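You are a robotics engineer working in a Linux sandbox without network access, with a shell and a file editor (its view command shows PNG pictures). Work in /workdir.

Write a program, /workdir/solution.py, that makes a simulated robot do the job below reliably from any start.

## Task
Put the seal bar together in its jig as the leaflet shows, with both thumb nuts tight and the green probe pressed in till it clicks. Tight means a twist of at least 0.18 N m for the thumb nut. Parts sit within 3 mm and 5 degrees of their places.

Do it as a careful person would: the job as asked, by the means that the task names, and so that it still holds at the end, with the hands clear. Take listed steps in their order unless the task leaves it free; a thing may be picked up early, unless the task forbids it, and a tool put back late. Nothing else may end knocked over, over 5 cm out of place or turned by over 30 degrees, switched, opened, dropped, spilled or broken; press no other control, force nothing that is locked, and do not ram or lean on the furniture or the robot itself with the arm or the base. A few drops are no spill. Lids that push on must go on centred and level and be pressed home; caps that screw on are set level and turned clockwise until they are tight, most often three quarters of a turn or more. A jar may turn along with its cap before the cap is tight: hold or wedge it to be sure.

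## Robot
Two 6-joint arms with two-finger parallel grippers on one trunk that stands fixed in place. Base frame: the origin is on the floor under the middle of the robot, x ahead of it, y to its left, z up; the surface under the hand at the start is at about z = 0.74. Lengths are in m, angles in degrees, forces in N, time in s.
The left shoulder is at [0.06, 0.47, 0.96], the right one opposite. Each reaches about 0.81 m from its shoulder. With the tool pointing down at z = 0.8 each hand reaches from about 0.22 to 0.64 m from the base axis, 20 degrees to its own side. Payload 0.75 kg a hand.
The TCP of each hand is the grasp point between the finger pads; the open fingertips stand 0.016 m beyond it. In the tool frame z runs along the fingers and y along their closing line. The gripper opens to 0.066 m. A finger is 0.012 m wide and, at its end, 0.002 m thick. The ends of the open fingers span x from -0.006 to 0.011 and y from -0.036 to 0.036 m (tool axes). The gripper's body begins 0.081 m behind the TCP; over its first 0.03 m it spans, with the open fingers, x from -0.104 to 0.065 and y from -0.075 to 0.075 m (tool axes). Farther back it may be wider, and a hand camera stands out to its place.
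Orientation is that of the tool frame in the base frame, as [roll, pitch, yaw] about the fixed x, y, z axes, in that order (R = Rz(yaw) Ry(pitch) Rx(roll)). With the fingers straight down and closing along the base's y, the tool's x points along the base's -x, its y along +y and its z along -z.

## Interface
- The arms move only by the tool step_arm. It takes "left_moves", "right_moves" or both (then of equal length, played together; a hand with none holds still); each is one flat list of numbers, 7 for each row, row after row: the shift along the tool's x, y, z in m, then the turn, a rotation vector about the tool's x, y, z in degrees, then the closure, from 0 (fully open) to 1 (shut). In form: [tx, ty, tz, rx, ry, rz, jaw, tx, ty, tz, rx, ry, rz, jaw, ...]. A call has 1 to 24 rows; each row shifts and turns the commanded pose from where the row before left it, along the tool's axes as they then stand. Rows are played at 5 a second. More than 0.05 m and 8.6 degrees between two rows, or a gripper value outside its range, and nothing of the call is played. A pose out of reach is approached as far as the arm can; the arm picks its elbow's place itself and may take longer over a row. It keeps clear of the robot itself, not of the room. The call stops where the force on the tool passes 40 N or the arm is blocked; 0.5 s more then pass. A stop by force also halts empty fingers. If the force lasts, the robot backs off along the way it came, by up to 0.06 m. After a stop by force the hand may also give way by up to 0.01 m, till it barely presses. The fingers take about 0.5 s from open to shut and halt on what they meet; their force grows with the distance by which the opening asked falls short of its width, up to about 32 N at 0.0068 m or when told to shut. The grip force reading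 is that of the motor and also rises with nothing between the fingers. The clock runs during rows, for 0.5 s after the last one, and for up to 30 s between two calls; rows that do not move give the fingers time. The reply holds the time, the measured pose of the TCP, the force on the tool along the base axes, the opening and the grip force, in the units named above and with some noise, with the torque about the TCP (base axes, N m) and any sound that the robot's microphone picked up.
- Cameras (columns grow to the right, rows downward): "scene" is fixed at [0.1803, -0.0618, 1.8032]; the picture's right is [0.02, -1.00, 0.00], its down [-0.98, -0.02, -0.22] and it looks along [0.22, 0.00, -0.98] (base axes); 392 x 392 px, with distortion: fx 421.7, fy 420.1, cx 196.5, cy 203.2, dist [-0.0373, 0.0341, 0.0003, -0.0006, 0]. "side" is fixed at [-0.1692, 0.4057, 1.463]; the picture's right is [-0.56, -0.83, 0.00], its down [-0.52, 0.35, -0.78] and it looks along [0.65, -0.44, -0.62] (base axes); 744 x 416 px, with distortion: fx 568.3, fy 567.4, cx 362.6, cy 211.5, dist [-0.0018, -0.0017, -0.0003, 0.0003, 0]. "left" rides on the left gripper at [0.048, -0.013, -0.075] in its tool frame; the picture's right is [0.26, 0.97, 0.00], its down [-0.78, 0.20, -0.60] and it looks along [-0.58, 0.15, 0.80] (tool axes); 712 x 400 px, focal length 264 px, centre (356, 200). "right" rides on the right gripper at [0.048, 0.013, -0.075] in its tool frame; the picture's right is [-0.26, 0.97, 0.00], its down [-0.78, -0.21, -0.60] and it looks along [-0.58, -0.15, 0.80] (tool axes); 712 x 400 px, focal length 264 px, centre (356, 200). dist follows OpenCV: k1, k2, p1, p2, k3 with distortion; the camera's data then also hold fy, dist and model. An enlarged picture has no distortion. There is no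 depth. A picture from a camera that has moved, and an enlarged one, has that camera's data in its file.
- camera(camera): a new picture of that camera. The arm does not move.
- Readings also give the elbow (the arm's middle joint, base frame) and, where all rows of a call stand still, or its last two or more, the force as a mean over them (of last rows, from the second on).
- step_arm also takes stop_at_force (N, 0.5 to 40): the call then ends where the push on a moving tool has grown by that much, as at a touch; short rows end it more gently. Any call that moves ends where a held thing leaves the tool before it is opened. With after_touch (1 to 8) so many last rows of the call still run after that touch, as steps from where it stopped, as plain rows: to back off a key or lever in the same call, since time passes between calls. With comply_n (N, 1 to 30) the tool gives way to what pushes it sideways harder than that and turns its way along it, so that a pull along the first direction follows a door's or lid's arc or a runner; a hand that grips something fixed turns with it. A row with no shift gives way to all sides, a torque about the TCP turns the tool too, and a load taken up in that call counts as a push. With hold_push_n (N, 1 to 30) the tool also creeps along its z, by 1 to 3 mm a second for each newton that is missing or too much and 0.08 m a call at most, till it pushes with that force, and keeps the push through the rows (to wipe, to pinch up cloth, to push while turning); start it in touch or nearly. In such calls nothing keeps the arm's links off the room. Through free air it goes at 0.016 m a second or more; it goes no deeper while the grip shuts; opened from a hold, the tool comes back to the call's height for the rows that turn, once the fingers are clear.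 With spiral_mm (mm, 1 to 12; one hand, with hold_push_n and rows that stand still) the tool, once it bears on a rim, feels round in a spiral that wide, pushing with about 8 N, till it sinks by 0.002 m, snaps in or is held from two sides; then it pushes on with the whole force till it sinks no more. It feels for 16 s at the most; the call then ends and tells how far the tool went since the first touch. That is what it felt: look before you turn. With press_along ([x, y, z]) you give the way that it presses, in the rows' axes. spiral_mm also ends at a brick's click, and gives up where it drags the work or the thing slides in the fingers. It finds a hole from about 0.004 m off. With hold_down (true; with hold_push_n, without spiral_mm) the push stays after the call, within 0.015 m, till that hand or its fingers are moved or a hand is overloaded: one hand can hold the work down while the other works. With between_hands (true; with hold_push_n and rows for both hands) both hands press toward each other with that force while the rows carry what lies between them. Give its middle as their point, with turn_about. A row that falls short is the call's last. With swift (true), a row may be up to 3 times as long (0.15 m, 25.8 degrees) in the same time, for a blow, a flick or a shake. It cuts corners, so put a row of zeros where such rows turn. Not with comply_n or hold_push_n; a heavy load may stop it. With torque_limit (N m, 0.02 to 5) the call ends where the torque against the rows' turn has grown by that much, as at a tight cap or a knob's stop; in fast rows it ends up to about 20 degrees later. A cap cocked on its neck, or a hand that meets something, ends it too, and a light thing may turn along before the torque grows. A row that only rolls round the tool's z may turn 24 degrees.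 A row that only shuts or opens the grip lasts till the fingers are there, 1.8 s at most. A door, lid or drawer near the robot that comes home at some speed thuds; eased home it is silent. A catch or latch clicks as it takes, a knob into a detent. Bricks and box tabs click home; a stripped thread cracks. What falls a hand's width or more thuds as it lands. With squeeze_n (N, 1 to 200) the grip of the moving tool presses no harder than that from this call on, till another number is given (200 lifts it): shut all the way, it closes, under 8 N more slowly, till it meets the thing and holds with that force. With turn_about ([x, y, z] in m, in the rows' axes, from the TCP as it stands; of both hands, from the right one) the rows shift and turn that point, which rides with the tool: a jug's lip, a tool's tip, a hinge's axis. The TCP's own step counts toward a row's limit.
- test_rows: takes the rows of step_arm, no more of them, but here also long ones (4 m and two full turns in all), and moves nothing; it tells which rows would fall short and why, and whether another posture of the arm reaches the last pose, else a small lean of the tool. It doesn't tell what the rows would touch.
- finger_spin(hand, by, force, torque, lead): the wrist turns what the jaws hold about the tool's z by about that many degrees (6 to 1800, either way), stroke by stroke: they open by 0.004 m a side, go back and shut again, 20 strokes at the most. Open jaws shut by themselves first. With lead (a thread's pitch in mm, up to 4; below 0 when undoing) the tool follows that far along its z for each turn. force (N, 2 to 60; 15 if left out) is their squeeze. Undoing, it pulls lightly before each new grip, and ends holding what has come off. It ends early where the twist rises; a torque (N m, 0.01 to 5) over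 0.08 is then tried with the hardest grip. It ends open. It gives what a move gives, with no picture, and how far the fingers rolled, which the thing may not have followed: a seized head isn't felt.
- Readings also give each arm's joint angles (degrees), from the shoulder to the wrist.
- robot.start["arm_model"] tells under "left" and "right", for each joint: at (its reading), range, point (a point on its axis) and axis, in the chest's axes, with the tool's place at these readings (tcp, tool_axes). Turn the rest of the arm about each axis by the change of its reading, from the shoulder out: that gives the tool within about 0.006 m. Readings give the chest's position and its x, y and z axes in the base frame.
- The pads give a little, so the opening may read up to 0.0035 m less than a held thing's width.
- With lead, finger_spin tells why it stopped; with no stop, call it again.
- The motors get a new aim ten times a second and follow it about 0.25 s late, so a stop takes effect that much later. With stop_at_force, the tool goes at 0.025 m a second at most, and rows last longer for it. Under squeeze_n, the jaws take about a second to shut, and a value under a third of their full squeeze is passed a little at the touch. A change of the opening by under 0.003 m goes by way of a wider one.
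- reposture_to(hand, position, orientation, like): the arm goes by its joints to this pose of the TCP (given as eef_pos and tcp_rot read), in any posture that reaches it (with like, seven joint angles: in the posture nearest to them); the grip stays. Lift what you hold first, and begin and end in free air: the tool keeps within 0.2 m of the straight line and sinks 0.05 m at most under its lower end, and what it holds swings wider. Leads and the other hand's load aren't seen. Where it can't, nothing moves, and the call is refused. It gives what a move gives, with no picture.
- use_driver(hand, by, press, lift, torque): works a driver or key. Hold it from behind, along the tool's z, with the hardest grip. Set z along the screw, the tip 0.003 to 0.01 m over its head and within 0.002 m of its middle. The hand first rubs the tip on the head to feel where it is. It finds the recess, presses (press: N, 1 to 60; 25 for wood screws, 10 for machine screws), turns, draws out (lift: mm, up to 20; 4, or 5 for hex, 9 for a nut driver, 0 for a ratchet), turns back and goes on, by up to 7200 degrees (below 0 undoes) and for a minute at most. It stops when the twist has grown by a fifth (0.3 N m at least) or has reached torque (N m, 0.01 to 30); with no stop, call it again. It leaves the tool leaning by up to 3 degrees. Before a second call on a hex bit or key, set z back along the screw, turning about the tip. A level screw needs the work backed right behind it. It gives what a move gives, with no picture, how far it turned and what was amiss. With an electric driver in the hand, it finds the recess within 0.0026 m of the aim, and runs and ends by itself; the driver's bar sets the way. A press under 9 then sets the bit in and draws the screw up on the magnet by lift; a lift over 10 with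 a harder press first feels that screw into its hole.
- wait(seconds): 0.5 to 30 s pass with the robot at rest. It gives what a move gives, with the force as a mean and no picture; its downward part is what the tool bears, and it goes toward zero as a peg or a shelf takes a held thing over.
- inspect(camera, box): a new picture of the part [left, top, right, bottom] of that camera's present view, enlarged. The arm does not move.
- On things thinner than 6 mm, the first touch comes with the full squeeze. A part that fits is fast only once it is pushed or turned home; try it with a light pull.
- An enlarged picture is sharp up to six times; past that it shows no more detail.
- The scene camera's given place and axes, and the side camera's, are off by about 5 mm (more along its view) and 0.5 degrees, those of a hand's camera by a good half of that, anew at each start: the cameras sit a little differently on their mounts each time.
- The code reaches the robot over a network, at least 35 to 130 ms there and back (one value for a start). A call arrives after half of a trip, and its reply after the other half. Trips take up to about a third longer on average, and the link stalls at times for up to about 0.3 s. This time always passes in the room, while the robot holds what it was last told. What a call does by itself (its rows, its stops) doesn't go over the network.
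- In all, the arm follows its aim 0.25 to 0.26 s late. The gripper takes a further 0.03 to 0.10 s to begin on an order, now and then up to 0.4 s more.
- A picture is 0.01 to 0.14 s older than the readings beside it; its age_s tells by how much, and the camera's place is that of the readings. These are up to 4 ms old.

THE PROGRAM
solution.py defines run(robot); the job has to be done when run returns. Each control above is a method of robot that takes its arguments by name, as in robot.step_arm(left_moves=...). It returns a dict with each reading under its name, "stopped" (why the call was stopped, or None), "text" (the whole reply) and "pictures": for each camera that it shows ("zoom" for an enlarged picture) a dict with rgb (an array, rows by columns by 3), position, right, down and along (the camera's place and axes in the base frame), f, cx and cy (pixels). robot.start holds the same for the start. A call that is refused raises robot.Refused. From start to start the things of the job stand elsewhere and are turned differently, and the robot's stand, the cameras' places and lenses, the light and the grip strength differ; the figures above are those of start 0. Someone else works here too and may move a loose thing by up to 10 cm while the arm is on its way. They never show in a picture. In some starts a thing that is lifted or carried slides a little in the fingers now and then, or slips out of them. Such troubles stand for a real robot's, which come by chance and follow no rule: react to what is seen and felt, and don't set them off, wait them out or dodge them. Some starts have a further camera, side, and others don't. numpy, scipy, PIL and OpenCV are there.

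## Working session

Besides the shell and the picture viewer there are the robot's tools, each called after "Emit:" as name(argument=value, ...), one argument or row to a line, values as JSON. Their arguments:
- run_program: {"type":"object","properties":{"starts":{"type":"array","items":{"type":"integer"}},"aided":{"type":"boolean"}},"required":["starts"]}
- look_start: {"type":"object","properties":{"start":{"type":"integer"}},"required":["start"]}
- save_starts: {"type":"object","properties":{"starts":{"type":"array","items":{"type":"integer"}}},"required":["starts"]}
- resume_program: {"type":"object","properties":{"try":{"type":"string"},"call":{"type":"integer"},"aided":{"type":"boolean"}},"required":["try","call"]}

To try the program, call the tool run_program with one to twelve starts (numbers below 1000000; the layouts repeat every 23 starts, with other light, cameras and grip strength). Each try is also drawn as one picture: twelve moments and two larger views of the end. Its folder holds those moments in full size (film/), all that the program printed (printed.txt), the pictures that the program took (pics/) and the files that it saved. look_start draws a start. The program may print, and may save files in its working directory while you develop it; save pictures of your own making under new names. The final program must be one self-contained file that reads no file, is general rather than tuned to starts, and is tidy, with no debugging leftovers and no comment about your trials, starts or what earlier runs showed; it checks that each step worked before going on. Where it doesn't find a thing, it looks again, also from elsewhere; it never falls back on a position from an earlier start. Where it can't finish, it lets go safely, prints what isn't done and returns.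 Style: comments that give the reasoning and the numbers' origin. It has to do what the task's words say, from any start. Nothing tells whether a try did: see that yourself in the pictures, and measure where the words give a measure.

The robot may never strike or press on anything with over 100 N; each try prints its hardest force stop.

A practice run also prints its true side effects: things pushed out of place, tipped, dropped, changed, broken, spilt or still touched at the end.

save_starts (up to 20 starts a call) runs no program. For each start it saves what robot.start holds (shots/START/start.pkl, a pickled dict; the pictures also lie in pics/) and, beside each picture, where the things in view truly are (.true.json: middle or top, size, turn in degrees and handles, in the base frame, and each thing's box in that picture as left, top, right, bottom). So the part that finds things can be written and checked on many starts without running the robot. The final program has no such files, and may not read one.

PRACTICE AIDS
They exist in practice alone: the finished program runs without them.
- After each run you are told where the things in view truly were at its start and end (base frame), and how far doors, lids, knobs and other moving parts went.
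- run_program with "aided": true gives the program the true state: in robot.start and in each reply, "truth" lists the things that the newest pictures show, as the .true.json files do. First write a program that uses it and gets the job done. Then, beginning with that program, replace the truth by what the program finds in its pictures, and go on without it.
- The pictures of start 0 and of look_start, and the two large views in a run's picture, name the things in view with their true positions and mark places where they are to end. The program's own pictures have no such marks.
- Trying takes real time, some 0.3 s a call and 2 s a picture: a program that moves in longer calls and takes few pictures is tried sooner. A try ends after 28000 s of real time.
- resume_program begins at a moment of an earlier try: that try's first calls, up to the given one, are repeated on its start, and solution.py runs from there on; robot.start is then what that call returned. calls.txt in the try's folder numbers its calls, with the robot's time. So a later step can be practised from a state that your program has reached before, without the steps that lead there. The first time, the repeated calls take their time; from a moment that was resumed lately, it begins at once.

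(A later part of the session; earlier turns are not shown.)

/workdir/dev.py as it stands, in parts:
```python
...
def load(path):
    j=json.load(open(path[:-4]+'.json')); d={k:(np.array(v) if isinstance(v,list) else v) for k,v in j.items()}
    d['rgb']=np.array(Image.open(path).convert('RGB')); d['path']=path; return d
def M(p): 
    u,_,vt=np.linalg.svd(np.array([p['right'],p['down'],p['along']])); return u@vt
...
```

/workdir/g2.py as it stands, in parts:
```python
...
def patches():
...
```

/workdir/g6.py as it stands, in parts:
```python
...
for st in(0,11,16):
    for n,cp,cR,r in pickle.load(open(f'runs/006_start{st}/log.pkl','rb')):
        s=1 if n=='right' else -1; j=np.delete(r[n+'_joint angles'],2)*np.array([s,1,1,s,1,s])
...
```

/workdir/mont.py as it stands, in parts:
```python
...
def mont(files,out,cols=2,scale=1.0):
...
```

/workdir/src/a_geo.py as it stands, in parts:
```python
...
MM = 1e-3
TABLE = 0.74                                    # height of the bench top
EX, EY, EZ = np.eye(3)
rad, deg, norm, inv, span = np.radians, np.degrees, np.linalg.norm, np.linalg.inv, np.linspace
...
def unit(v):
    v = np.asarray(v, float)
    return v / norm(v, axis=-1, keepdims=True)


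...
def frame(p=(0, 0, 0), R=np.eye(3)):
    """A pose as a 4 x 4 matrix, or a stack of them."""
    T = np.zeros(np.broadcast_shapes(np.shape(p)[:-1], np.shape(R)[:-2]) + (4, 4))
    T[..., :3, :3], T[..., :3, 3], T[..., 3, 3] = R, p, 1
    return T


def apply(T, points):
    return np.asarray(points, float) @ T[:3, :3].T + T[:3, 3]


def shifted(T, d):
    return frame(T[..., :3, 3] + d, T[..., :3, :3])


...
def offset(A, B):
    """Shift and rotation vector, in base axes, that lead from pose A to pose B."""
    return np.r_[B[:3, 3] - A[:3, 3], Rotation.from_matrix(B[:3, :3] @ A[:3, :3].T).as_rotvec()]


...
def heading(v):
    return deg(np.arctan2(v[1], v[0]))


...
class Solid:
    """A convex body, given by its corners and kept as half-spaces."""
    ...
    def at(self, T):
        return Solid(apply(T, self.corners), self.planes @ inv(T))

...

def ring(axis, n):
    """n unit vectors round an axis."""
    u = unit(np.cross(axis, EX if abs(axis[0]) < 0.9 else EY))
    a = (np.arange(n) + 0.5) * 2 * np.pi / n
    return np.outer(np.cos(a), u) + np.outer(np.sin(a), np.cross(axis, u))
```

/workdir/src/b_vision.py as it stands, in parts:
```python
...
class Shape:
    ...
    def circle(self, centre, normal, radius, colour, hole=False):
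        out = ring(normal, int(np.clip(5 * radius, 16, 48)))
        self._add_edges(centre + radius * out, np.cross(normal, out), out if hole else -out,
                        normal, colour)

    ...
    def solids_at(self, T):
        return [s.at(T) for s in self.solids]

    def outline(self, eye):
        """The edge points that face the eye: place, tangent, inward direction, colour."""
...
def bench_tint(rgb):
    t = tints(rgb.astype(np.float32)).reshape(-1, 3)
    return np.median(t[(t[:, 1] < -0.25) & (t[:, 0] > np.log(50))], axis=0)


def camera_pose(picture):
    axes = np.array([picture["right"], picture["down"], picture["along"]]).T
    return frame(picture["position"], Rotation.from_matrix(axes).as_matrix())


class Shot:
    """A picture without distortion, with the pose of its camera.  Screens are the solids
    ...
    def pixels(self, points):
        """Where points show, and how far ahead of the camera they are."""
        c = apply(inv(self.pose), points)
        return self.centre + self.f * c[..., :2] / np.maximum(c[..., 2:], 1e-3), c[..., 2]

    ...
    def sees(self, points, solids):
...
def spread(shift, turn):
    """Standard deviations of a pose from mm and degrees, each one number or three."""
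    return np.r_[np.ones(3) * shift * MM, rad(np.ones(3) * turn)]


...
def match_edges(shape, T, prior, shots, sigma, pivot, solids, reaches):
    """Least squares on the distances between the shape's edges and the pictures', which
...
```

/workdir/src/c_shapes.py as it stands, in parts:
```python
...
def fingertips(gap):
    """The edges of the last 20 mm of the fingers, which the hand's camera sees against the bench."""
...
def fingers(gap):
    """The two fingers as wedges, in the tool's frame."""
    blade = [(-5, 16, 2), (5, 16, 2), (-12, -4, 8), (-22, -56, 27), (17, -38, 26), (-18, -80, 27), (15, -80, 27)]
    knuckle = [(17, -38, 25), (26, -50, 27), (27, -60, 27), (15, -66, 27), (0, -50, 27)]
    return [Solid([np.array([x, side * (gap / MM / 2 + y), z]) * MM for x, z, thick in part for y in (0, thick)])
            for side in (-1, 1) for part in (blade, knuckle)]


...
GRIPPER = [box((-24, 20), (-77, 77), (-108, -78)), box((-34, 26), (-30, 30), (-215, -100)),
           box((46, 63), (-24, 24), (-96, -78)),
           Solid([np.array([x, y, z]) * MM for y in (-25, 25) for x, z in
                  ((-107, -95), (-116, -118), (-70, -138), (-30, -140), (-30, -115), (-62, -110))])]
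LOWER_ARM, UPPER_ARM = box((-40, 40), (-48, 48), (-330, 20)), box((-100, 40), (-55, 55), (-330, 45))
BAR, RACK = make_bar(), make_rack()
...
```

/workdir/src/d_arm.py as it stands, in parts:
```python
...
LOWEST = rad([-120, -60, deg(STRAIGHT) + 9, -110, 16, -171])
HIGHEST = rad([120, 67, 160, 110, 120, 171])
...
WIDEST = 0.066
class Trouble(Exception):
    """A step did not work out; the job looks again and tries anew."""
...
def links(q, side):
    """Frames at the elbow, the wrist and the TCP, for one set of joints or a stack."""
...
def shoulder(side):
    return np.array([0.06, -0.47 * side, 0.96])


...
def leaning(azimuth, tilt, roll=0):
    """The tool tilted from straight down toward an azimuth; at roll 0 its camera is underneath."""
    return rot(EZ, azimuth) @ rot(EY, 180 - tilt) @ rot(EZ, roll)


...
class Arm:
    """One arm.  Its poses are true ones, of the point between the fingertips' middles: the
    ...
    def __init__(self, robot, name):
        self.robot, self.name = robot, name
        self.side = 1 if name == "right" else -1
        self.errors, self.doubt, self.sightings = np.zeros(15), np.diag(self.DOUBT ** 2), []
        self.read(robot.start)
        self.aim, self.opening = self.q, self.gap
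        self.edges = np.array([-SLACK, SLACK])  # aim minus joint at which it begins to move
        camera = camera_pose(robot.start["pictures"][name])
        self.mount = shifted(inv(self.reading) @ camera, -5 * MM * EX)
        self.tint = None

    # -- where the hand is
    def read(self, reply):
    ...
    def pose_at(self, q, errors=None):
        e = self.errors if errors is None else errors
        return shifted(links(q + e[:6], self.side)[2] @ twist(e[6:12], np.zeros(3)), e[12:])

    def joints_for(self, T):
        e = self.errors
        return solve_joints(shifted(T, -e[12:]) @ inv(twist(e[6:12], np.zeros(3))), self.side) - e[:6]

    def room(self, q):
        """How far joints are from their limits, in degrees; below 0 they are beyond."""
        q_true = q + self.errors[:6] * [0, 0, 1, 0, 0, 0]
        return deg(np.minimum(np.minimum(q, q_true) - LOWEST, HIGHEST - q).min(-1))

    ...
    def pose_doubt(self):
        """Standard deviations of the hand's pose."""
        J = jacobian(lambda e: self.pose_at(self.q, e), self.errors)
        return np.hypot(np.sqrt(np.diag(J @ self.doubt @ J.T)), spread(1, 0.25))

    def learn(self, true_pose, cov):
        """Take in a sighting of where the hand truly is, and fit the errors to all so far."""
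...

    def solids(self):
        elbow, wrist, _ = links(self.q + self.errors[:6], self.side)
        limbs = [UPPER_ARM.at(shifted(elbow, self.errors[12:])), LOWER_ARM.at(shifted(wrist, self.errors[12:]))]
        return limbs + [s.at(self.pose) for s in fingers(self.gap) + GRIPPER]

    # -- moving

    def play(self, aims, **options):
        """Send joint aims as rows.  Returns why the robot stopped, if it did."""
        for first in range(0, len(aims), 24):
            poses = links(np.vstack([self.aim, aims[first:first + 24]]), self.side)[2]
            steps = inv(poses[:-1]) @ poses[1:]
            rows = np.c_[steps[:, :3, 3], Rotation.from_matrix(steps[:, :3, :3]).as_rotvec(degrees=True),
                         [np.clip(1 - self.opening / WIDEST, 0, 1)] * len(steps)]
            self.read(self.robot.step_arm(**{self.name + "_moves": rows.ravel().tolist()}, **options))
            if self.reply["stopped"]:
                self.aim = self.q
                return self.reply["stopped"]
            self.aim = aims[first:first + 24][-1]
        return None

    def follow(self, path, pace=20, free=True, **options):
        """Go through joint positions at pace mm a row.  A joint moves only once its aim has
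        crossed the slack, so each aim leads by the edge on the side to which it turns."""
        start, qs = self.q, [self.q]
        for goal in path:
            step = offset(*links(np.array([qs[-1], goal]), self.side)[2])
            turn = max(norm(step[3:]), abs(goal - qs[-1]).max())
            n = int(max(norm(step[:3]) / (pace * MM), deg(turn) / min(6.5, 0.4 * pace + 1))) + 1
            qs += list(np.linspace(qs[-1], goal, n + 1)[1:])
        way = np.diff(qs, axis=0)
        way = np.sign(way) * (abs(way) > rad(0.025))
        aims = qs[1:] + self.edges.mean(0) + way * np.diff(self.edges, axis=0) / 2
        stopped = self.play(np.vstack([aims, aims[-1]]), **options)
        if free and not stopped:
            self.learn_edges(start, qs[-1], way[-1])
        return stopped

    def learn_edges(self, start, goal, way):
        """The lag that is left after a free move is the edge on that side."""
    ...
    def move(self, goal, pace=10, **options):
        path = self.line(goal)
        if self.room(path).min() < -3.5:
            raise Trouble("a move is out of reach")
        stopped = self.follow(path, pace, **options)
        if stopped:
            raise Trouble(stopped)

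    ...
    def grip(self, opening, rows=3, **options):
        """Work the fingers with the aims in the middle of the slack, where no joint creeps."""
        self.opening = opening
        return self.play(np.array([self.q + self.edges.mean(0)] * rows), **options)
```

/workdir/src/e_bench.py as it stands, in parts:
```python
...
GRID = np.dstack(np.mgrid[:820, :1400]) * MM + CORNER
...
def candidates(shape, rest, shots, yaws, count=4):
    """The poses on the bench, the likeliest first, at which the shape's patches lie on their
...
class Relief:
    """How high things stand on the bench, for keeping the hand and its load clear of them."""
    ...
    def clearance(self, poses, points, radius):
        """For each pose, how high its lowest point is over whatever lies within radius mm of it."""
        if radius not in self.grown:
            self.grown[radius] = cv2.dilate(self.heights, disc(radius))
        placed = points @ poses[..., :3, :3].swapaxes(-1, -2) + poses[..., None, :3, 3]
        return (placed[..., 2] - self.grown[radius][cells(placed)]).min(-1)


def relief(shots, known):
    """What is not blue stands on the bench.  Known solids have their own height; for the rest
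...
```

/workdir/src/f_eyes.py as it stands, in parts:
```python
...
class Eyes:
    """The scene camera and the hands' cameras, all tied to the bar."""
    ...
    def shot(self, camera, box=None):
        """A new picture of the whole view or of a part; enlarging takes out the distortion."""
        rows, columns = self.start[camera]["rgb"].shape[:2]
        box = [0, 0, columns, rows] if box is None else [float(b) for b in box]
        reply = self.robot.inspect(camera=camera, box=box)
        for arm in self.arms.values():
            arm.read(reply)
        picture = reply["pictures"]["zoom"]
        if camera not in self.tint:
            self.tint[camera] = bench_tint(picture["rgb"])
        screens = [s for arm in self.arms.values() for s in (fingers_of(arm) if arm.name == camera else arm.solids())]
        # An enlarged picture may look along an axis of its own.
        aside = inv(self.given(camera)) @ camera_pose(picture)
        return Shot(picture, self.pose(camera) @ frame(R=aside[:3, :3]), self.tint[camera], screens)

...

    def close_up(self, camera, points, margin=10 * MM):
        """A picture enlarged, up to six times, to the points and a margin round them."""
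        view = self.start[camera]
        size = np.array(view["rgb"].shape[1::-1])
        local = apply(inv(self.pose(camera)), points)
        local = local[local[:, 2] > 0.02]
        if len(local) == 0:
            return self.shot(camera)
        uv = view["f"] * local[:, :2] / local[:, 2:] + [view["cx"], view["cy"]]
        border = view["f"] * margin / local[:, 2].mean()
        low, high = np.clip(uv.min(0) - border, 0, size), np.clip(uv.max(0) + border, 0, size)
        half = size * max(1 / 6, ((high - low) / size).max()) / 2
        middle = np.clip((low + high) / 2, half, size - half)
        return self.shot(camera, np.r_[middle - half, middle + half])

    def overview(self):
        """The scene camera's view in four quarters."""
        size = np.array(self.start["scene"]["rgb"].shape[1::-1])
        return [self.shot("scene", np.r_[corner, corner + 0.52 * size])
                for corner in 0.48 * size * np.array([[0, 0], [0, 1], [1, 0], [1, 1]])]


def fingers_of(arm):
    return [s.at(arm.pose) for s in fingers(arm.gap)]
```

```bash
cd /workdir && python3 - <<'E'
s=open('src/f_eyes.py').read()
a=s.index("        reply = self.robot.inspect"); b=s.index("    def close_up")
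s=s[:a]+'''        picture = self.robot.inspect(camera=camera, box=box)["pictures"]["zoom"]
        if camera not in self.tint:
            self.tint[camera] = bench_tint(picture["rgb"])
        pose = self.pose(camera)
        if camera in self.arms:
            pose = self.arms[camera].camera_at(camera_pose(picture))
        screens = [s for arm in self.arms.values() for s in arm.solids(whole=arm.name != camera)]
        return Shot(picture, pose, self.tint[camera], screens)

'''+s[b:]
s=s[:s.index("\n\ndef fingers_of")]
s+='''
    def find_bar(self):
        """The bar's pose; the scene camera's is corrected to agree with it."""
        for guess in candidates(BAR, frame(), self.overview(), range(0, 360, 4), 2):
            shot = self.close_up("scene", apply(guess, BAR.patches[:, :3]))
            bar = locate(BAR, guess, [shot], spread((5, 5, 0.01), (0.01, 0.01, 3))).pose
            fit = locate(BAR, bar, [shot], spread(5, 0.5), self.scene_pose[:3, 3])
            if fit.share > 0.45:
                self.scene_pose = bar @ inv(fit.pose) @ self.scene_pose
                return bar
        raise Trouble("the seal bar is not in view")

    def find_fingertips(self, arm):
        """Measure how the hand's camera sits against the fingers.  The known opening gives the scale."""
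        arm.grip(0.04, 4)
        tips = fingertips(arm.gap)
        shot = self.close_up(arm.name, apply(arm.pose, tips.edges[:, :3]), 6 * MM)
        shot.pose, shot.screens = arm.mount, []
        fit = max((match_edges(tips, frame((x * MM, y * MM, 0)), frame(), [shot], spread(3, 0.1), np.zeros(3), [],
                               (3, 2, 1.5, 1, 0.7, 0.5, 0.3)) for x in (-4, 0, 4) for y in (-4, 0, 4)),
                  key=lambda fit: fit.found)
        if fit.share > 0.75:
            arm.mount = inv(fit.pose) @ arm.mount
        arm.grip(WIDEST)
        return fit.share > 0.75

    def sight_bar(self, arm, bar, solids=()):
        """Let the hand's camera tell from the bar where the hand truly is."""
        shot, hand = self.close_up(arm.name, apply(bar, BAR.patches[:, :3]), 0.06), arm.pose
        fit = locate(BAR, bar, [shot], 1.3 * arm.pose_doubt(), hand[:3, 3], solids)
        if fit.share > 0.62 and fit.found > 100:
            arm.learn(bar @ inv(fit.pose) @ hand, fit.cov)
            return True
        return False
'''
open('src/f_eyes.py','w').write(s)
s=open('src/d_arm.py').read()
s=s.replace('''        camera = camera_pose(robot.start["pictures"][name])
        self.mount = shifted(inv(self.reading) @ camera, -5 * MM * EX)
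        self.tint = None
''','''        self.given_mount = inv(self.reading) @ camera_pose(robot.start["pictures"][name])
        self.mount = shifted(self.given_mount, -5 * MM * EX)
''')
s=s.replace('''    def solids(self):
        elbow, wrist, _ = links(self.q + self.errors[:6], self.side)
        limbs = [UPPER_ARM.at(shifted(elbow, self.errors[12:])), LOWER_ARM.at(shifted(wrist, self.errors[12:]))]
        return limbs + [s.at(self.pose) for s in fingers(self.gap) + GRIPPER]
''','''    def camera_at(self, given):
        """The true pose of the hand's camera, from the one given with its picture."""
        return self.pose @ inv(links(self.q, self.side)[2]) @ given @ inv(self.given_mount) @ self.mount

    def solids(self, whole):
        """The fingers, or the whole arm."""
        elbow, wrist, _ = (shifted(T, self.errors[12:]) for T in links(self.q + self.errors[:6], self.side))
        rest = [UPPER_ARM.at(elbow), LOWER_ARM.at(wrist)] + [s.at(self.pose) for s in GRIPPER]
        return [s.at(self.pose) for s in fingers(self.gap)] + (rest if whole else [])

    def looking_at(self, point, azimuth, tilt, roll, distance):
        """The pose from which the camera sees a point just beyond the open fingertips."""
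        R = leaning(azimuth, tilt, roll)
        return frame(point - R @ (unit([-0.25, -0.09 * self.side, 1]) * distance + self.mount[:3, 3]), R)
''')
s+='''
    def travel(self, goal, ground, load=None, pace=25):
        """Go to a pose by the joints, lifted at both ends as far as it takes to clear the ground."""
        points = np.vstack([skin(fingers(self.opening) + GRIPPER, 12)] + ([] if load is None else [load]))
        ends = np.array([self.pose, goal])
        if self.room(self.joints_for(goal)) < -2:
            raise Trouble("a pose is out of reach")
        inward = unit((shoulder(self.side) - ends[:, :3, 3]) * [1, 1, 0])
        least = min(12 * MM, ground.clearance(ends, points, 10).min() - MM)
        for back, up in ((0, 0), (0, 30), (5, 60), (15, 100), (60, 60), (40, 150), (120, 150)):
            lifted = self.joints_for(shifted(ends, (back * inward + up * EZ) * MM))
            way = np.vstack([self.q, np.clip(lifted, LOWEST, HIGHEST), self.joints_for(goal)])
            dense = np.vstack([span(a, b, 3 + int(deg(abs(b - a).max()) / 1.5)) for a, b in zip(way, way[1:])])
            if ground.clearance(self.pose_at(dense), points, 10).min() > least:
                stopped = self.follow(way[1:] if up else way[-1:], pace)
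                if stopped:
                    raise Trouble(stopped)
                return
        raise Trouble("no clear way for the " + self.name + " hand")
'''
open('src/d_arm.py','w').write(s)
s=open('src/a_geo.py').read()
s=s.replace('''def ring(axis, n):''','''def skin(solids, step):
    """Points about step mm apart on the surfaces of solids."""
    points = []
    for solid in solids:
        for a, b, c in solid.corners[ConvexHull(solid.corners).simplices]:
            n = int(max(norm(b - a), norm(c - a), norm(c - b)) / (0.7 * step * MM)) + 1
            i, j = np.triu_indices(n + 1)
            points.append(a + np.outer(n - j, b - a) / n + np.outer(i, c - a) / n)
    points = np.vstack([s.corners for s in solids] + points)
    _, first = np.unique(np.rint(points / (0.7 * step * MM)), axis=0, return_index=True)
    return np.vstack([s.corners for s in solids] + [points[first]])


def ring(axis, n):''')
open('src/a_geo.py','w').write(s)
E
cat > src/dbg.py <<'E'

# ---- development only
import pickle, time as _time
_LOG = []
_shot0 = Eyes.shot
def _shot(self, camera, box=None):
    s = _shot0(self, camera, box); s.index = len(_LOG); s.camera = camera
    _LOG.append(dict(camera=camera, pose=s.pose.copy(), tint=self.tint[camera], screens=[(x.corners, x.planes) for x in s.screens], fits=[],
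                     arms={n: (a.pose, a.q, a.gap, a.mount, a.errors) for n, a in self.arms.items()}))
    return s
Eyes.shot = _shot
_locate0 = locate
def _name(shape):
    for k, v in globals().items():
        if v is shape or getattr(v, 'shape', None) is shape: return k
    return '?'
def locate(shape, T, shots, sigma, pivot=None, solids=()):
    f = _locate0(shape, T, shots, sigma, pivot, solids)
    o = offset(T, f.pose)
    print('   fit', _name(shape), [(s.camera, s.index) for s in shots], f.found, round(f.share, 2), 'moved', (o[:3] * 1e3).round(1), deg(o[3:]).round(1),
          'sd', (np.sqrt(np.diag(f.cov)) * [1e3, 1e3, 1e3, 57, 57, 57]).round(1))
    for s in shots: _LOG[s.index]['fits'].append(dict(name=_name(shape), T0=T, T=f.pose, sigma=sigma, pivot=pivot, pose=s.pose.copy(), share=f.share, group=[x.index for x in shots],
                                                      solids=[(x.corners, x.planes) for x in solids]))
    return f
_CALLS = []
_play0 = Arm.play
def _play(self, aims, **k):
    q0 = self.q; r = _play0(self, aims, **k)
    _CALLS.append(dict(name=self.name, q0=q0, aim=self.aim, q=self.q, edges=self.edges.copy(), pose=self.pose, n=len(aims), text=self.reply['text'], stopped=r))
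    if r: print('   STOP', self.name, r)
    odd = [l for l in self.reply['text'].split('\n') if not l.startswith(('left', 'right', 'chest', 'clock'))]
    if odd: print('   REPLY', self.reply['clock'], odd)
    return r
Arm.play = _play
np.set_printoptions(suppress=True, linewidth=200, precision=4)
_run0 = run
def run(robot):
    try: _run0(robot)
    finally: pickle.dump((_LOG, _CALLS), open('log.pkl', 'wb'))
E
cat > src/x4.py <<'E'
def run(robot):
    arms = {n: Arm(robot, n) for n in ('left', 'right')}
    eyes = Eyes(robot, arms)
    flat = Relief(np.full(GRID.shape[:2], TABLE + .1, np.float32))
    park = lambda a, g: a.travel(frame((.27, -.47 * a.side, 1.03), leaning(0, 0)), g, pace=35)
    for a in arms.values(): park(a, flat)
    bar = eyes.find_bar(); print('bar', bar[:3, 3], heading(bar[:3, 0]))
    shots = eyes.overview()
    ground, free = relief(shots, BAR.solids_at(bar))
    cv2.imwrite('relief.png', np.clip((ground.heights - TABLE) * 3000, 0, 255).astype(np.uint8))
    truth = {t['name'] + str(i): t for i, t in enumerate(robot.start['truth'])}
    mid = apply(bar, [0, -.014, .03])
    for a in arms.values():
        print('tips', eyes.find_fingertips(a), a.mount[:3, 3])
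        az = heading(mid - shoulder(a.side))
        for daz, tilt, roll, d in ((0, 30, 0, .3), (0, 30, 0, .24), (30, 45, 0, .22), (-25, 40, 60, .2), (30, 35, 140, .2), (30, 35, -140, .2), (-20, 30, -70, .2)):
            try: a.travel(a.looking_at(mid, az + daz * a.side, tilt, roll, d), ground)
            except Trouble as e: print(e); continue
            print(a.name, eyes.sight_bar(a, bar), deg(a.errors[:6]).round(1), (a.errors[[6,7,8,12,13,14]] * 1e3).round(1))
        g = a.pose
        for k, d in enumerate(np.array([[0, 0, 0], [5, 0, 0], [0, 0, -8], [0, -3, 0], [-1.5, 1.5, 0], [0, 0, 10], [20, 20, 0]]) * MM):
            g = shifted(g, d - [.002, 0, 0]); ms = []
            for i in range(5):
                a.move(g); o = offset(a.pose, g); ms.append((round(norm(o[:3]) * 1e3, 1), round(deg(norm(o[3:])), 2)))
                if np.hypot(norm(o[:3]), .05 * norm(o[3:])) < .4e-3: break
            print('servo', d, [tuple(map(float,m)) for m in ms], deg(a.edges).round(2).tolist())
        for n, t in truth.items():
            p = np.array(t['centre'])
            if not any(w in n for w in ('heater', 'plate', 'nut', 'probe')) or (p[1] > .1) != (a.side < 0): continue
            az = heading(p - shoulder(a.side))
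            for daz, tilt, roll, d in ((40, 45, 0, .19), (-40, 45, 0, .19), (0, 20, 120, .19)):
                try: a.travel(a.looking_at(p, az + daz, tilt, roll, d), ground)
                except Trouble as e: print(n, e); continue
                s = eyes.close_up(a.name, p[None], max(t['size']) * .6); print('view', n, s.index, t)
        park(a, ground)
E
cat > build.sh <<'E'
#!/bin/bash
# build.sh [extra files]: core modules + extras -> solution.py
cd /workdir; cat src/a_geo.py src/b_vision.py src/c_shapes.py src/d_arm.py src/e_bench.py src/f_eyes.py $(for f in "$@"; do echo src/$f.py; done) > solution.py; python3 -c "exec(open('/workdir/solution.py').read())"
E
chmod +x build.sh; ./build.sh x4 dbg
cat > lib.py <<'E'
from dev import *
for f in ('a_geo','b_vision','c_shapes','d_arm','e_bench','f_eyes','g_plan'):
    if os.path.exists(f'/workdir/src/{f}.py'): exec(open(f'/workdir/src/{f}.py').read())
def campose(p): return frame(p['position'],M(p).T)
def overlay(shot,items,solids=(),im=None,col=(255,0,0)):
    im=shot.rgb.astype(np.uint8).copy() if im is None else im
    for shape,T in items:
        e=shape.outline(apply(inv(T),shot.pose[:3,3])); P=apply(T,e[:,:3]); P=P[shot.sees(P,list(solids)+shape.solids_at(T))]
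        for u in shot.pixels(P)[0]: cv2.circle(im,tuple(np.round(u*16).astype(int)),13,col,-1,cv2.LINE_AA,4)
    return im
def wire(shot,solids,im=None,col=(0,255,0)):
    im=shot.rgb.astype(np.uint8).copy() if im is None else im
    for s in solids:
        uv,z=shot.pixels(s.corners)
        if (z>.005).all(): cv2.polylines(im,[cv2.convexHull(np.clip(uv,-5000,5000).round().astype(np.int32))],True,col,1,cv2.LINE_AA)
    return im
def mount(s):
    R=np.array([[-.2542*s,.9672,0],[-.7766,-.2032*s,-.5963],[-.5764,-.1527*s,.8028]]);u,_,vt=np.linalg.svd(R)
    return frame([.0489-.0035,.0121*s,-.0744],(u@vt).T)
def shape_of(n):
    v=globals()[n]; return getattr(v,'shape',v)
class Run:
    def __init__(s,d):
        if not d.startswith('runs'): d=glob.glob(f'runs/{d}*')[0]
        s.d=d; s.log,s.calls=pickle.load(open(d+'/log.pkl','rb')); s.files=sorted(glob.glob(d+'/pics/*_zoom.png'),key=lambda f:int(os.path.basename(f).split('_')[0]))[-len(s.log):]
    def shot(s,i,pose=None):
        l=s.log[i]; x=Shot(load(s.files[i]),l['pose'] if pose is None else pose,l['tint']); x.screens=[Solid(*c) for c in l['screens']]; return x
    def show(s,i,screens=False):
        l=s.log[i]; x=s.shot(i); im=x.rgb.astype(np.uint8).copy()
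        for f in l['fits']:
            x.pose=f['pose']
            if f['name']!='?': im=overlay(x,[(shape_of(f['name']),f['T'])],[Solid(*c) for c in f['solids']],im)
        if screens: im=wire(x,[c.at(x.pose) for c in x.screens],im)
        cv2.putText(im,str(i),(3,14),0,.5,(255,255,0)); return im
E
cat > show.py <<'E'
from lib import *
import sys
r=Run(sys.argv[1]); mont([r.show(int(i),len(sys.argv[2])>1) for i in sys.argv[4:]],'v/a.png',int(sys.argv[2][0]),float(sys.argv[3]))
E
cat > t1.py <<'E'
from lib import *
import time
for st in(1,9,13):
    S=pickle.load(open(f'shots/{st}/start.pkl','rb')); p=S['pictures']['scene']
    sh=Shot(p,camera_pose(p),bench_tint(p['rgb'])); t=time.time()
    c=candidates(BAR,frame(),[sh],range(0,360,4),2); print(st,[(x[:3,3].round(3),round(heading(x[:3,0]))) for x in c],time.time()-t)
    g,free=relief([sh],BAR.solids_at(c[0])); print(time.time()-t)
    class R: start=S
    a=Arm(R,'left'); a.play=lambda aims,**k:print(len(aims))
    a.travel(frame((.27,.47,1.03),leaning(0,0)),g);print(time.time()-t,len(skin(fingers(.066)+GRIPPER,12)))
E
python3 t1.py
```

```text
1 [(array([0.583, 0.012, 0.74 ]), 0), (array([ 0.583, -0.017,  0.74 ]), 180)] 0.584456205368042
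0.6443064212799072
15
0.6735377311706543 1551
9 [(array([ 0.514, -0.03 ,  0.74 ]), 0), (array([ 0.514, -0.059,  0.74 ]), 180)] 0.5031342506408691
0.5638566017150879
14
0.5918600559234619 1551
13 [(array([0.526, 0.015, 0.74 ]), 0), (array([ 0.526, -0.014,  0.74 ]), 180)] 0.5249104499816895
0.5839440822601318
12
0.6126255989074707 1551
```

Emit:
run_program(
  starts=[0,1,16],
  aided=true,
)

```text
start 0: the program crashed; ended at 26 s after 23 calls; force stops 0; side effects: none; picture: runs/007_start0/film.png
truly, at the start (base frame, m): cartridge heater middle [0.519, 0.24, 0.76], turned -90.0 degrees; cartridge heater middle [0.573, 0.24, 0.76], turned -90.0 degrees; heater clamp middle [0.365, 0.161, 0.748], turned 90.0 degrees; insulating plate middle [0.452, -0.414, 0.752], turned 1.0 degrees; thumb nut middle [0.601, -0.049, 0.749], turned 179.0 degrees; thumb nut middle [0.355, -0.15, 0.749], turned 122.0 degrees; temperature probe middle [0.501, -0.273, 0.749], turned 144.0 degrees; seal bar middle [0.525, -0.05, 0.778], turned -90.0 degrees
truly, at the end (base frame, m): cartridge heater middle [0.519, 0.24, 0.76], turned -90.0 degrees; cartridge heater middle [0.573, 0.24, 0.76], turned -90.0 degrees; heater clamp middle [0.365, 0.161, 0.748], turned 90.0 degrees; insulating plate middle [0.452, -0.414, 0.752], turned 1.0 degrees; thumb nut middle [0.601, -0.049, 0.749], turned 179.0 degrees; thumb nut middle [0.355, -0.15, 0.749], turned 122.0 degrees; temperature probe middle [0.501, -0.273, 0.749], turned 144.0 degrees; seal bar middle [0.525, -0.05, 0.778], turned -90.0 degrees; leaflet middle [0.748, -0.096, 0.873], turned -86.0 degrees
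   fit BAR [('scene', 4)] 490 0.82 moved [2.9 0.4 0. ] [-0. -0.  0.] sd [0. 0. 0. 0. 0. 0.]
   fit BAR [('scene', 4)] 502 0.85 moved [-0.8 -0.2  2.5] [-0.3 -0.2 -0.1] sd [2.8 2.4 1.2 0.1 0.2 0. ]
bar [ 0.5259 -0.0442  0.74  ] 0.022081330277148873
tips True [ 0.0411 -0.0102 -0.0694]
   fit BAR [('left', 10)] 458 0.77 moved [ 3.1  5.7 -2.3] [ 0.9 -1.1 -0.8] sd [0.3 0.3 0.5 0.1 0.1 0.1]
left True [ 0.  -0.2 -0.3 -1.3  0.4 -0.4] [-0.3 -0.  -0.   1.7 -2.1  0.3]
   fit BAR [('left', 11)] 472 0.82 moved [-0.1 -0.5  0.6] [-0.  0. -0.] sd [0.2 0.2 0.3 0.1 0.1 0.1]
left True [ 0.1 -0.  -0.5 -1.4  0.4 -0.3] [-0.2 -0.1 -0.1  1.  -1.9  0.5]
   fit BAR [('left', 12)] 404 0.79 moved [-1.9 -1.9  3.8] [-0.   0.6 -0.3] sd [0.2 0.1 0.3 0.1 0.1 0. ]
left True [ 0.2  0.3 -0.6 -1.3  0.  -0.2] [ 0.8 -0.2 -1.  -0.6 -2.2  0.7]
   fit BAR [('left', 13)] 342 0.71 moved [-1.2  0.3 -1.4] [0.2 0.4 0.1] sd [0.2 0.2 0.4 0.1 0.1 0.1]
left True [ 0.   0.2 -0.7 -1.1  0.  -0.4] [ 1.4 -0.1 -0.6  0.7 -1.2  0.5]
Traceback (most recent call last):
  File "solution.py", line 1015, in run
    try: _run0(robot)
         ~~~~~^^^^^^^
  File "solution.py", line 959, in run
    try: a.travel(a.looking_at(mid, az + daz * a.side, tilt, roll, d), ground)
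         ~~~~~~~~^^^^^^^^^^^^^^^^^^^^^^^^^^^^^^^^^^^^^^^^^^^^^^^^^^^^^^^^^^^^^
  File "solution.py", line 754, in travel
    stopped = self.follow(way[1:] if up else way[-1:], pace)
  File "solution.py", line 694, in follow
    stopped = self.play(np.vstack([aims, aims[-1]]), **options)
  File "solution.py", line 1005, in _play
    q0 = self.q; r = _play0(self, aims, **k)
                     ~~~~~~^^^^^^^^^^^^^^^^^
  File "solution.py", line 675, in play
    self.read(self.robot.step_arm(**{self.name + "_moves": rows.ravel().tolist()}, **options))
              ~~~~~~~~~~~~~~~~~~~^^^^^^^^^^^^^^^^^^^^^^^^^^^^^^^^^^^^^^^^^^^^^^^^^^^^^^^^^^^^
Refused: row 8 steps farther than a row can; nothing moved

start 1: the program crashed; ended at 26 s after 23 calls; force stops 0; side effects: none; picture: runs/007_start1/film.png
truly, at the start (base frame, m): cartridge heater middle [0.569, 0.29, 0.76], turned -90.0 degrees; cartridge heater middle [0.623, 0.29, 0.76], turned -90.0 degrees; heater clamp middle [0.443, 0.107, 0.748], turned 111.0 degrees; insulating plate middle [0.441, -0.333, 0.754], turned -106.0 degrees; thumb nut middle [0.411, -0.133, 0.749], turned -170.0 degrees; thumb nut middle [0.563, -0.249, 0.749], turned -174.0 degrees; temperature probe middle [0.492, -0.113, 0.749], turned -143.0 degrees; seal bar middle [0.575, 0.0, 0.778], turned -90.0 degrees
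truly, at the end (base frame, m): cartridge heater middle [0.569, 0.29, 0.76], turned -90.0 degrees; cartridge heater middle [0.623, 0.29, 0.76], turned -90.0 degrees; heater clamp middle [0.443, 0.107, 0.748], turned 111.0 degrees; insulating plate middle [0.441, -0.333, 0.754], turned -106.0 degrees; thumb nut middle [0.411, -0.133, 0.749], turned -170.0 degrees; thumb nut middle [0.563, -0.249, 0.749], turned -174.0 degrees; temperature probe middle [0.492, -0.113, 0.749], turned -143.0 degrees; seal bar middle [0.575, 0.0, 0.778], turned -90.0 degrees; leaflet middle [0.783, 0.015, 0.873], turned -96.0 degrees
   fit BAR [('scene', 4)] 397 0.87 moved [-0.4  1.4  0. ] [ 0.  -0.   0.4] sd [0.  0.1 0.  0.  0.  0. ]
   fit BAR [('scene', 4)] 396 0.86 moved [ 0.1 -0.2  2.5] [ 0.  -0.2  0. ] sd [3.  3.9 0.9 0.2 0.2 0. ]
bar [0.5826 0.0107 0.74  ] 0.3538848490244997
tips True [ 0.0416 -0.0093 -0.0714]
   fit BAR [('left', 10)] 482 0.81 moved [-4.7  4.5 -2.3] [ 0.2  0.3 -0.2] sd [0.3 0.3 0.4 0.1 0.1 0.1]
left True [-0.1  0.1 -0.3  0.3 -0.2 -0.4] [-0.2 -0.1  0.1  1.6 -2.8  0.1]
   fit BAR [('left', 11)] 498 0.85 moved [ 0.6 -0.1  0.4] [-0.1 -0.1  0. ] sd [0.2 0.2 0.3 0.1 0.1 0.1]
left True [-0.1  0.2 -0.4  0.4 -0.1 -0.5] [-0.3 -0.   0.1  2.  -2.4  0.2]
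   fit BAR [('left', 12)] 458 0.81 moved [-0.2  0.1  1.6] [0.2 0.  0.2] sd [0.1 0.1 0.3 0.1 0.1 0. ]
left True [-0.3  0.5 -0.9  0.5  0.  -0.7] [ 0.9 -0.  -0.7  2.4 -1.4  0. ]
   fit BAR [('left', 13)] 322 0.75 moved [-1.8 -0.5 -1.2] [ 0. -0.  0.] sd [0.2 0.2 0.3 0.1 0.1 0.1]
left True [-0.2  0.2 -0.6  0.7  0.1 -0.8] [ 2.2  0.1 -0.1  3.3 -3.4  0.3]
Traceback (most recent call last):
  File "solution.py", line 1015, in run
    try: _run0(robot)
         ~~~~~^^^^^^^
  File "solution.py", line 959, in run
    try: a.travel(a.looking_at(mid, az + daz * a.side, tilt, roll, d), ground)
         ~~~~~~~~^^^^^^^^^^^^^^^^^^^^^^^^^^^^^^^^^^^^^^^^^^^^^^^^^^^^^^^^^^^^^
  File "solution.py", line 754, in travel
    stopped = self.follow(way[1:] if up else way[-1:], pace)
  File "solution.py", line 694, in follow
    stopped = self.play(np.vstack([aims, aims[-1]]), **options)
  File "solution.py", line 1005, in _play
    q0 = self.q; r = _play0(self, aims, **k)
                     ~~~~~~^^^^^^^^^^^^^^^^^
  File "solution.py", line 675, in play
    self.read(self.robot.step_arm(**{self.name + "_moves": rows.ravel().tolist()}, **options))
              ~~~~~~~~~~~~~~~~~~~^^^^^^^^^^^^^^^^^^^^^^^^^^^^^^^^^^^^^^^^^^^^^^^^^^^^^^^^^^^^
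Refused: row 1 steps farther than a row can; nothing moved

start 16: the program crashed; ended at 26 s after 23 calls; force stops 0; side effects: none; picture: runs/007_start16/film.png
truly, at the start (base frame, m): cartridge heater middle [0.469, 0.34, 0.76], turned -90.0 degrees; cartridge heater middle [0.523, 0.34, 0.76], turned -90.0 degrees; heater clamp middle [0.363, 0.286, 0.748], turned -100.0 degrees; insulating plate middle [0.594, -0.333, 0.745], turned -141.0 degrees; thumb nut middle [0.369, -0.054, 0.749], turned 130.0 degrees; thumb nut middle [0.552, -0.191, 0.749], turned -13.0 degrees; temperature probe middle [0.512, -0.133, 0.749], turned 73.0 degrees; seal bar middle [0.475, 0.05, 0.778], turned -90.0 degrees; leaflet middle [0.754, 0.082, 0.873], turned -101.0 degrees; parts bin middle [0.775, 0.51, 0.802], turned -87.0 degrees
truly, at the end (base frame, m): cartridge heater middle [0.469, 0.34, 0.76], turned -90.0 degrees; cartridge heater middle [0.523, 0.34, 0.76], turned -90.0 degrees; heater clamp middle [0.363, 0.286, 0.748], turned -100.0 degrees; insulating plate middle [0.594, -0.333, 0.745], turned -141.0 degrees; thumb nut middle [0.369, -0.054, 0.749], turned 130.0 degrees; thumb nut middle [0.552, -0.191, 0.749], turned -13.0 degrees; temperature probe middle [0.512, -0.133, 0.749], turned 73.0 degrees; seal bar middle [0.475, 0.05, 0.778], turned -90.0 degrees; leaflet middle [0.754, 0.082, 0.873], turned -101.0 degrees
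   fit BAR [('scene', 4)] 389 0.82 moved [-0.5  1.9  0. ] [ 0.  -0.  -0.1] sd [0.  0.1 0.  0.  0.  0. ]
   fit BAR [('scene', 4)] 407 0.85 moved [ 0.  -0.6  2.1] [ 0.1 -0.1  0. ] sd [2.4 3.7 1.6 0.2 0.1 0. ]
bar [0.4805 0.0713 0.74  ] -0.1158187103582509
tips True [ 0.0451 -0.0111 -0.0773]
   fit BAR [('left', 10)] 474 0.78 moved [  2.8 -15.3   2.2] [ 3.8 -5.1 -6.6] sd [0.3 0.3 0.5 0.1 0.1 0.1]
left True [ 2.3 -0.6  0.1 -6.1  1.1 -1.6] [ 0.   0.6 -0.3  3.1  7.4  0.5]
   fit BAR [('left', 11)] 461 0.79 moved [1.  0.6 0.7] [ 0.1 -0.   0.1] sd [0.2 0.2 0.3 0.1 0.1 0.1]
left True [ 2.1 -0.3  0.1 -5.9  0.9 -2. ] [-0.2  0.5 -0.6  3.4  9.3  0.9]
   fit BAR [('left', 12)] 432 0.75 moved [ 1.  -2.7  5.2] [-0.4 -0.1  0.2] sd [0.1 0.1 0.3 0.1 0.1 0. ]
left True [ 1.8  0.3 -0.5 -5.3  0.7 -2.7] [ 1.2  0.3 -1.7  2.8 11.6  1. ]
   fit BAR [('left', 13)] 329 0.71 moved [-1.4 -0.5 -1.8] [ 0.3  0.1 -0.1] sd [0.2 0.2 0.3 0.1 0.1 0.1]
left True [ 1.7  0.  -0.4 -5.1  0.7 -3. ] [ 2.5  0.3 -1.2  4.6 11.4  0.9]
Traceback (most recent call last):
  File "solution.py", line 1015, in run
    try: _run0(robot)
         ~~~~~^^^^^^^
  File "solution.py", line 959, in run
    try: a.travel(a.looking_at(mid, az + daz * a.side, tilt, roll, d), ground)
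         ~~~~~~~~^^^^^^^^^^^^^^^^^^^^^^^^^^^^^^^^^^^^^^^^^^^^^^^^^^^^^^^^^^^^^
  File "solution.py", line 754, in travel
    stopped = self.follow(way[1:] if up else way[-1:], pace)
  File "solution.py", line 694, in follow
    stopped = self.play(np.vstack([aims, aims[-1]]), **options)
  File "solution.py", line 1005, in _play
    q0 = self.q; r = _play0(self, aims, **k)
                     ~~~~~~^^^^^^^^^^^^^^^^^
  File "solution.py", line 675, in play
    self.read(self.robot.step_arm(**{self.name + "_moves": rows.ravel().tolist()}, **options))
              ~~~~~~~~~~~~~~~~~~~^^^^^^^^^^^^^^^^^^^^^^^^^^^^^^^^^^^^^^^^^^^^^^^^^^^^^^^^^^^^
Refused: row 1 steps farther than a row can; nothing moved
```

```bash
cd /workdir && python3 - <<'E'
s=open('src/d_arm.py').read()
s=s.replace('''        """Send joint aims as rows.  Returns why the robot stopped, if it did."""
''','''        """Send joint aims as rows.  Returns why the robot stopped, if it did."""
        aims = self.divided([self.aim, *aims], 45, 8)[1:]
''')
a=s.index("        start, qs = self.q, [self.q]"); b=s.index("        way = np.diff(qs")
s=s[:a]+"        qs = self.divided([self.q, *path], pace, min(6.5, 0.4 * pace + 1))\n"+s[b:]
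s=s.replace("self.learn_edges(start, qs[-1], way[-1])","self.learn_edges(qs[0], qs[-1], way[-1])")
s=s.replace('''    def play(self, aims''','''    def divided(self, path, shift, turn):
        """The joint path, with its steps halved till none is longer than so many mm and degrees."""
        path = np.array(path)
        while True:
            poses = links(path, self.side)[2]
            steps = inv(poses[:-1]) @ poses[1:]
            turns = np.maximum(Rotation.from_matrix(steps[:, :3, :3]).magnitude(), abs(np.diff(path, axis=0)).max(1))
            long = np.flatnonzero((norm(steps[:, :3, 3], axis=1) > shift * MM) | (deg(turns) > turn))
            if len(long) == 0:
                return path
            path = np.insert(path, long + 1, (path[long] + path[long + 1]) / 2, 0)

    def play(self, aims''')
s=s.replace("min(6.5, 0.4 * pace + 1)","min(7.5, 0.4 * pace + 2)")
open('src/d_arm.py','w').write(s)
E
./build.sh x4 dbg; python3 show.py 007_start16 3s 0.8 0 1 4 9 10 11 12 13
```

```text
(no output)
```

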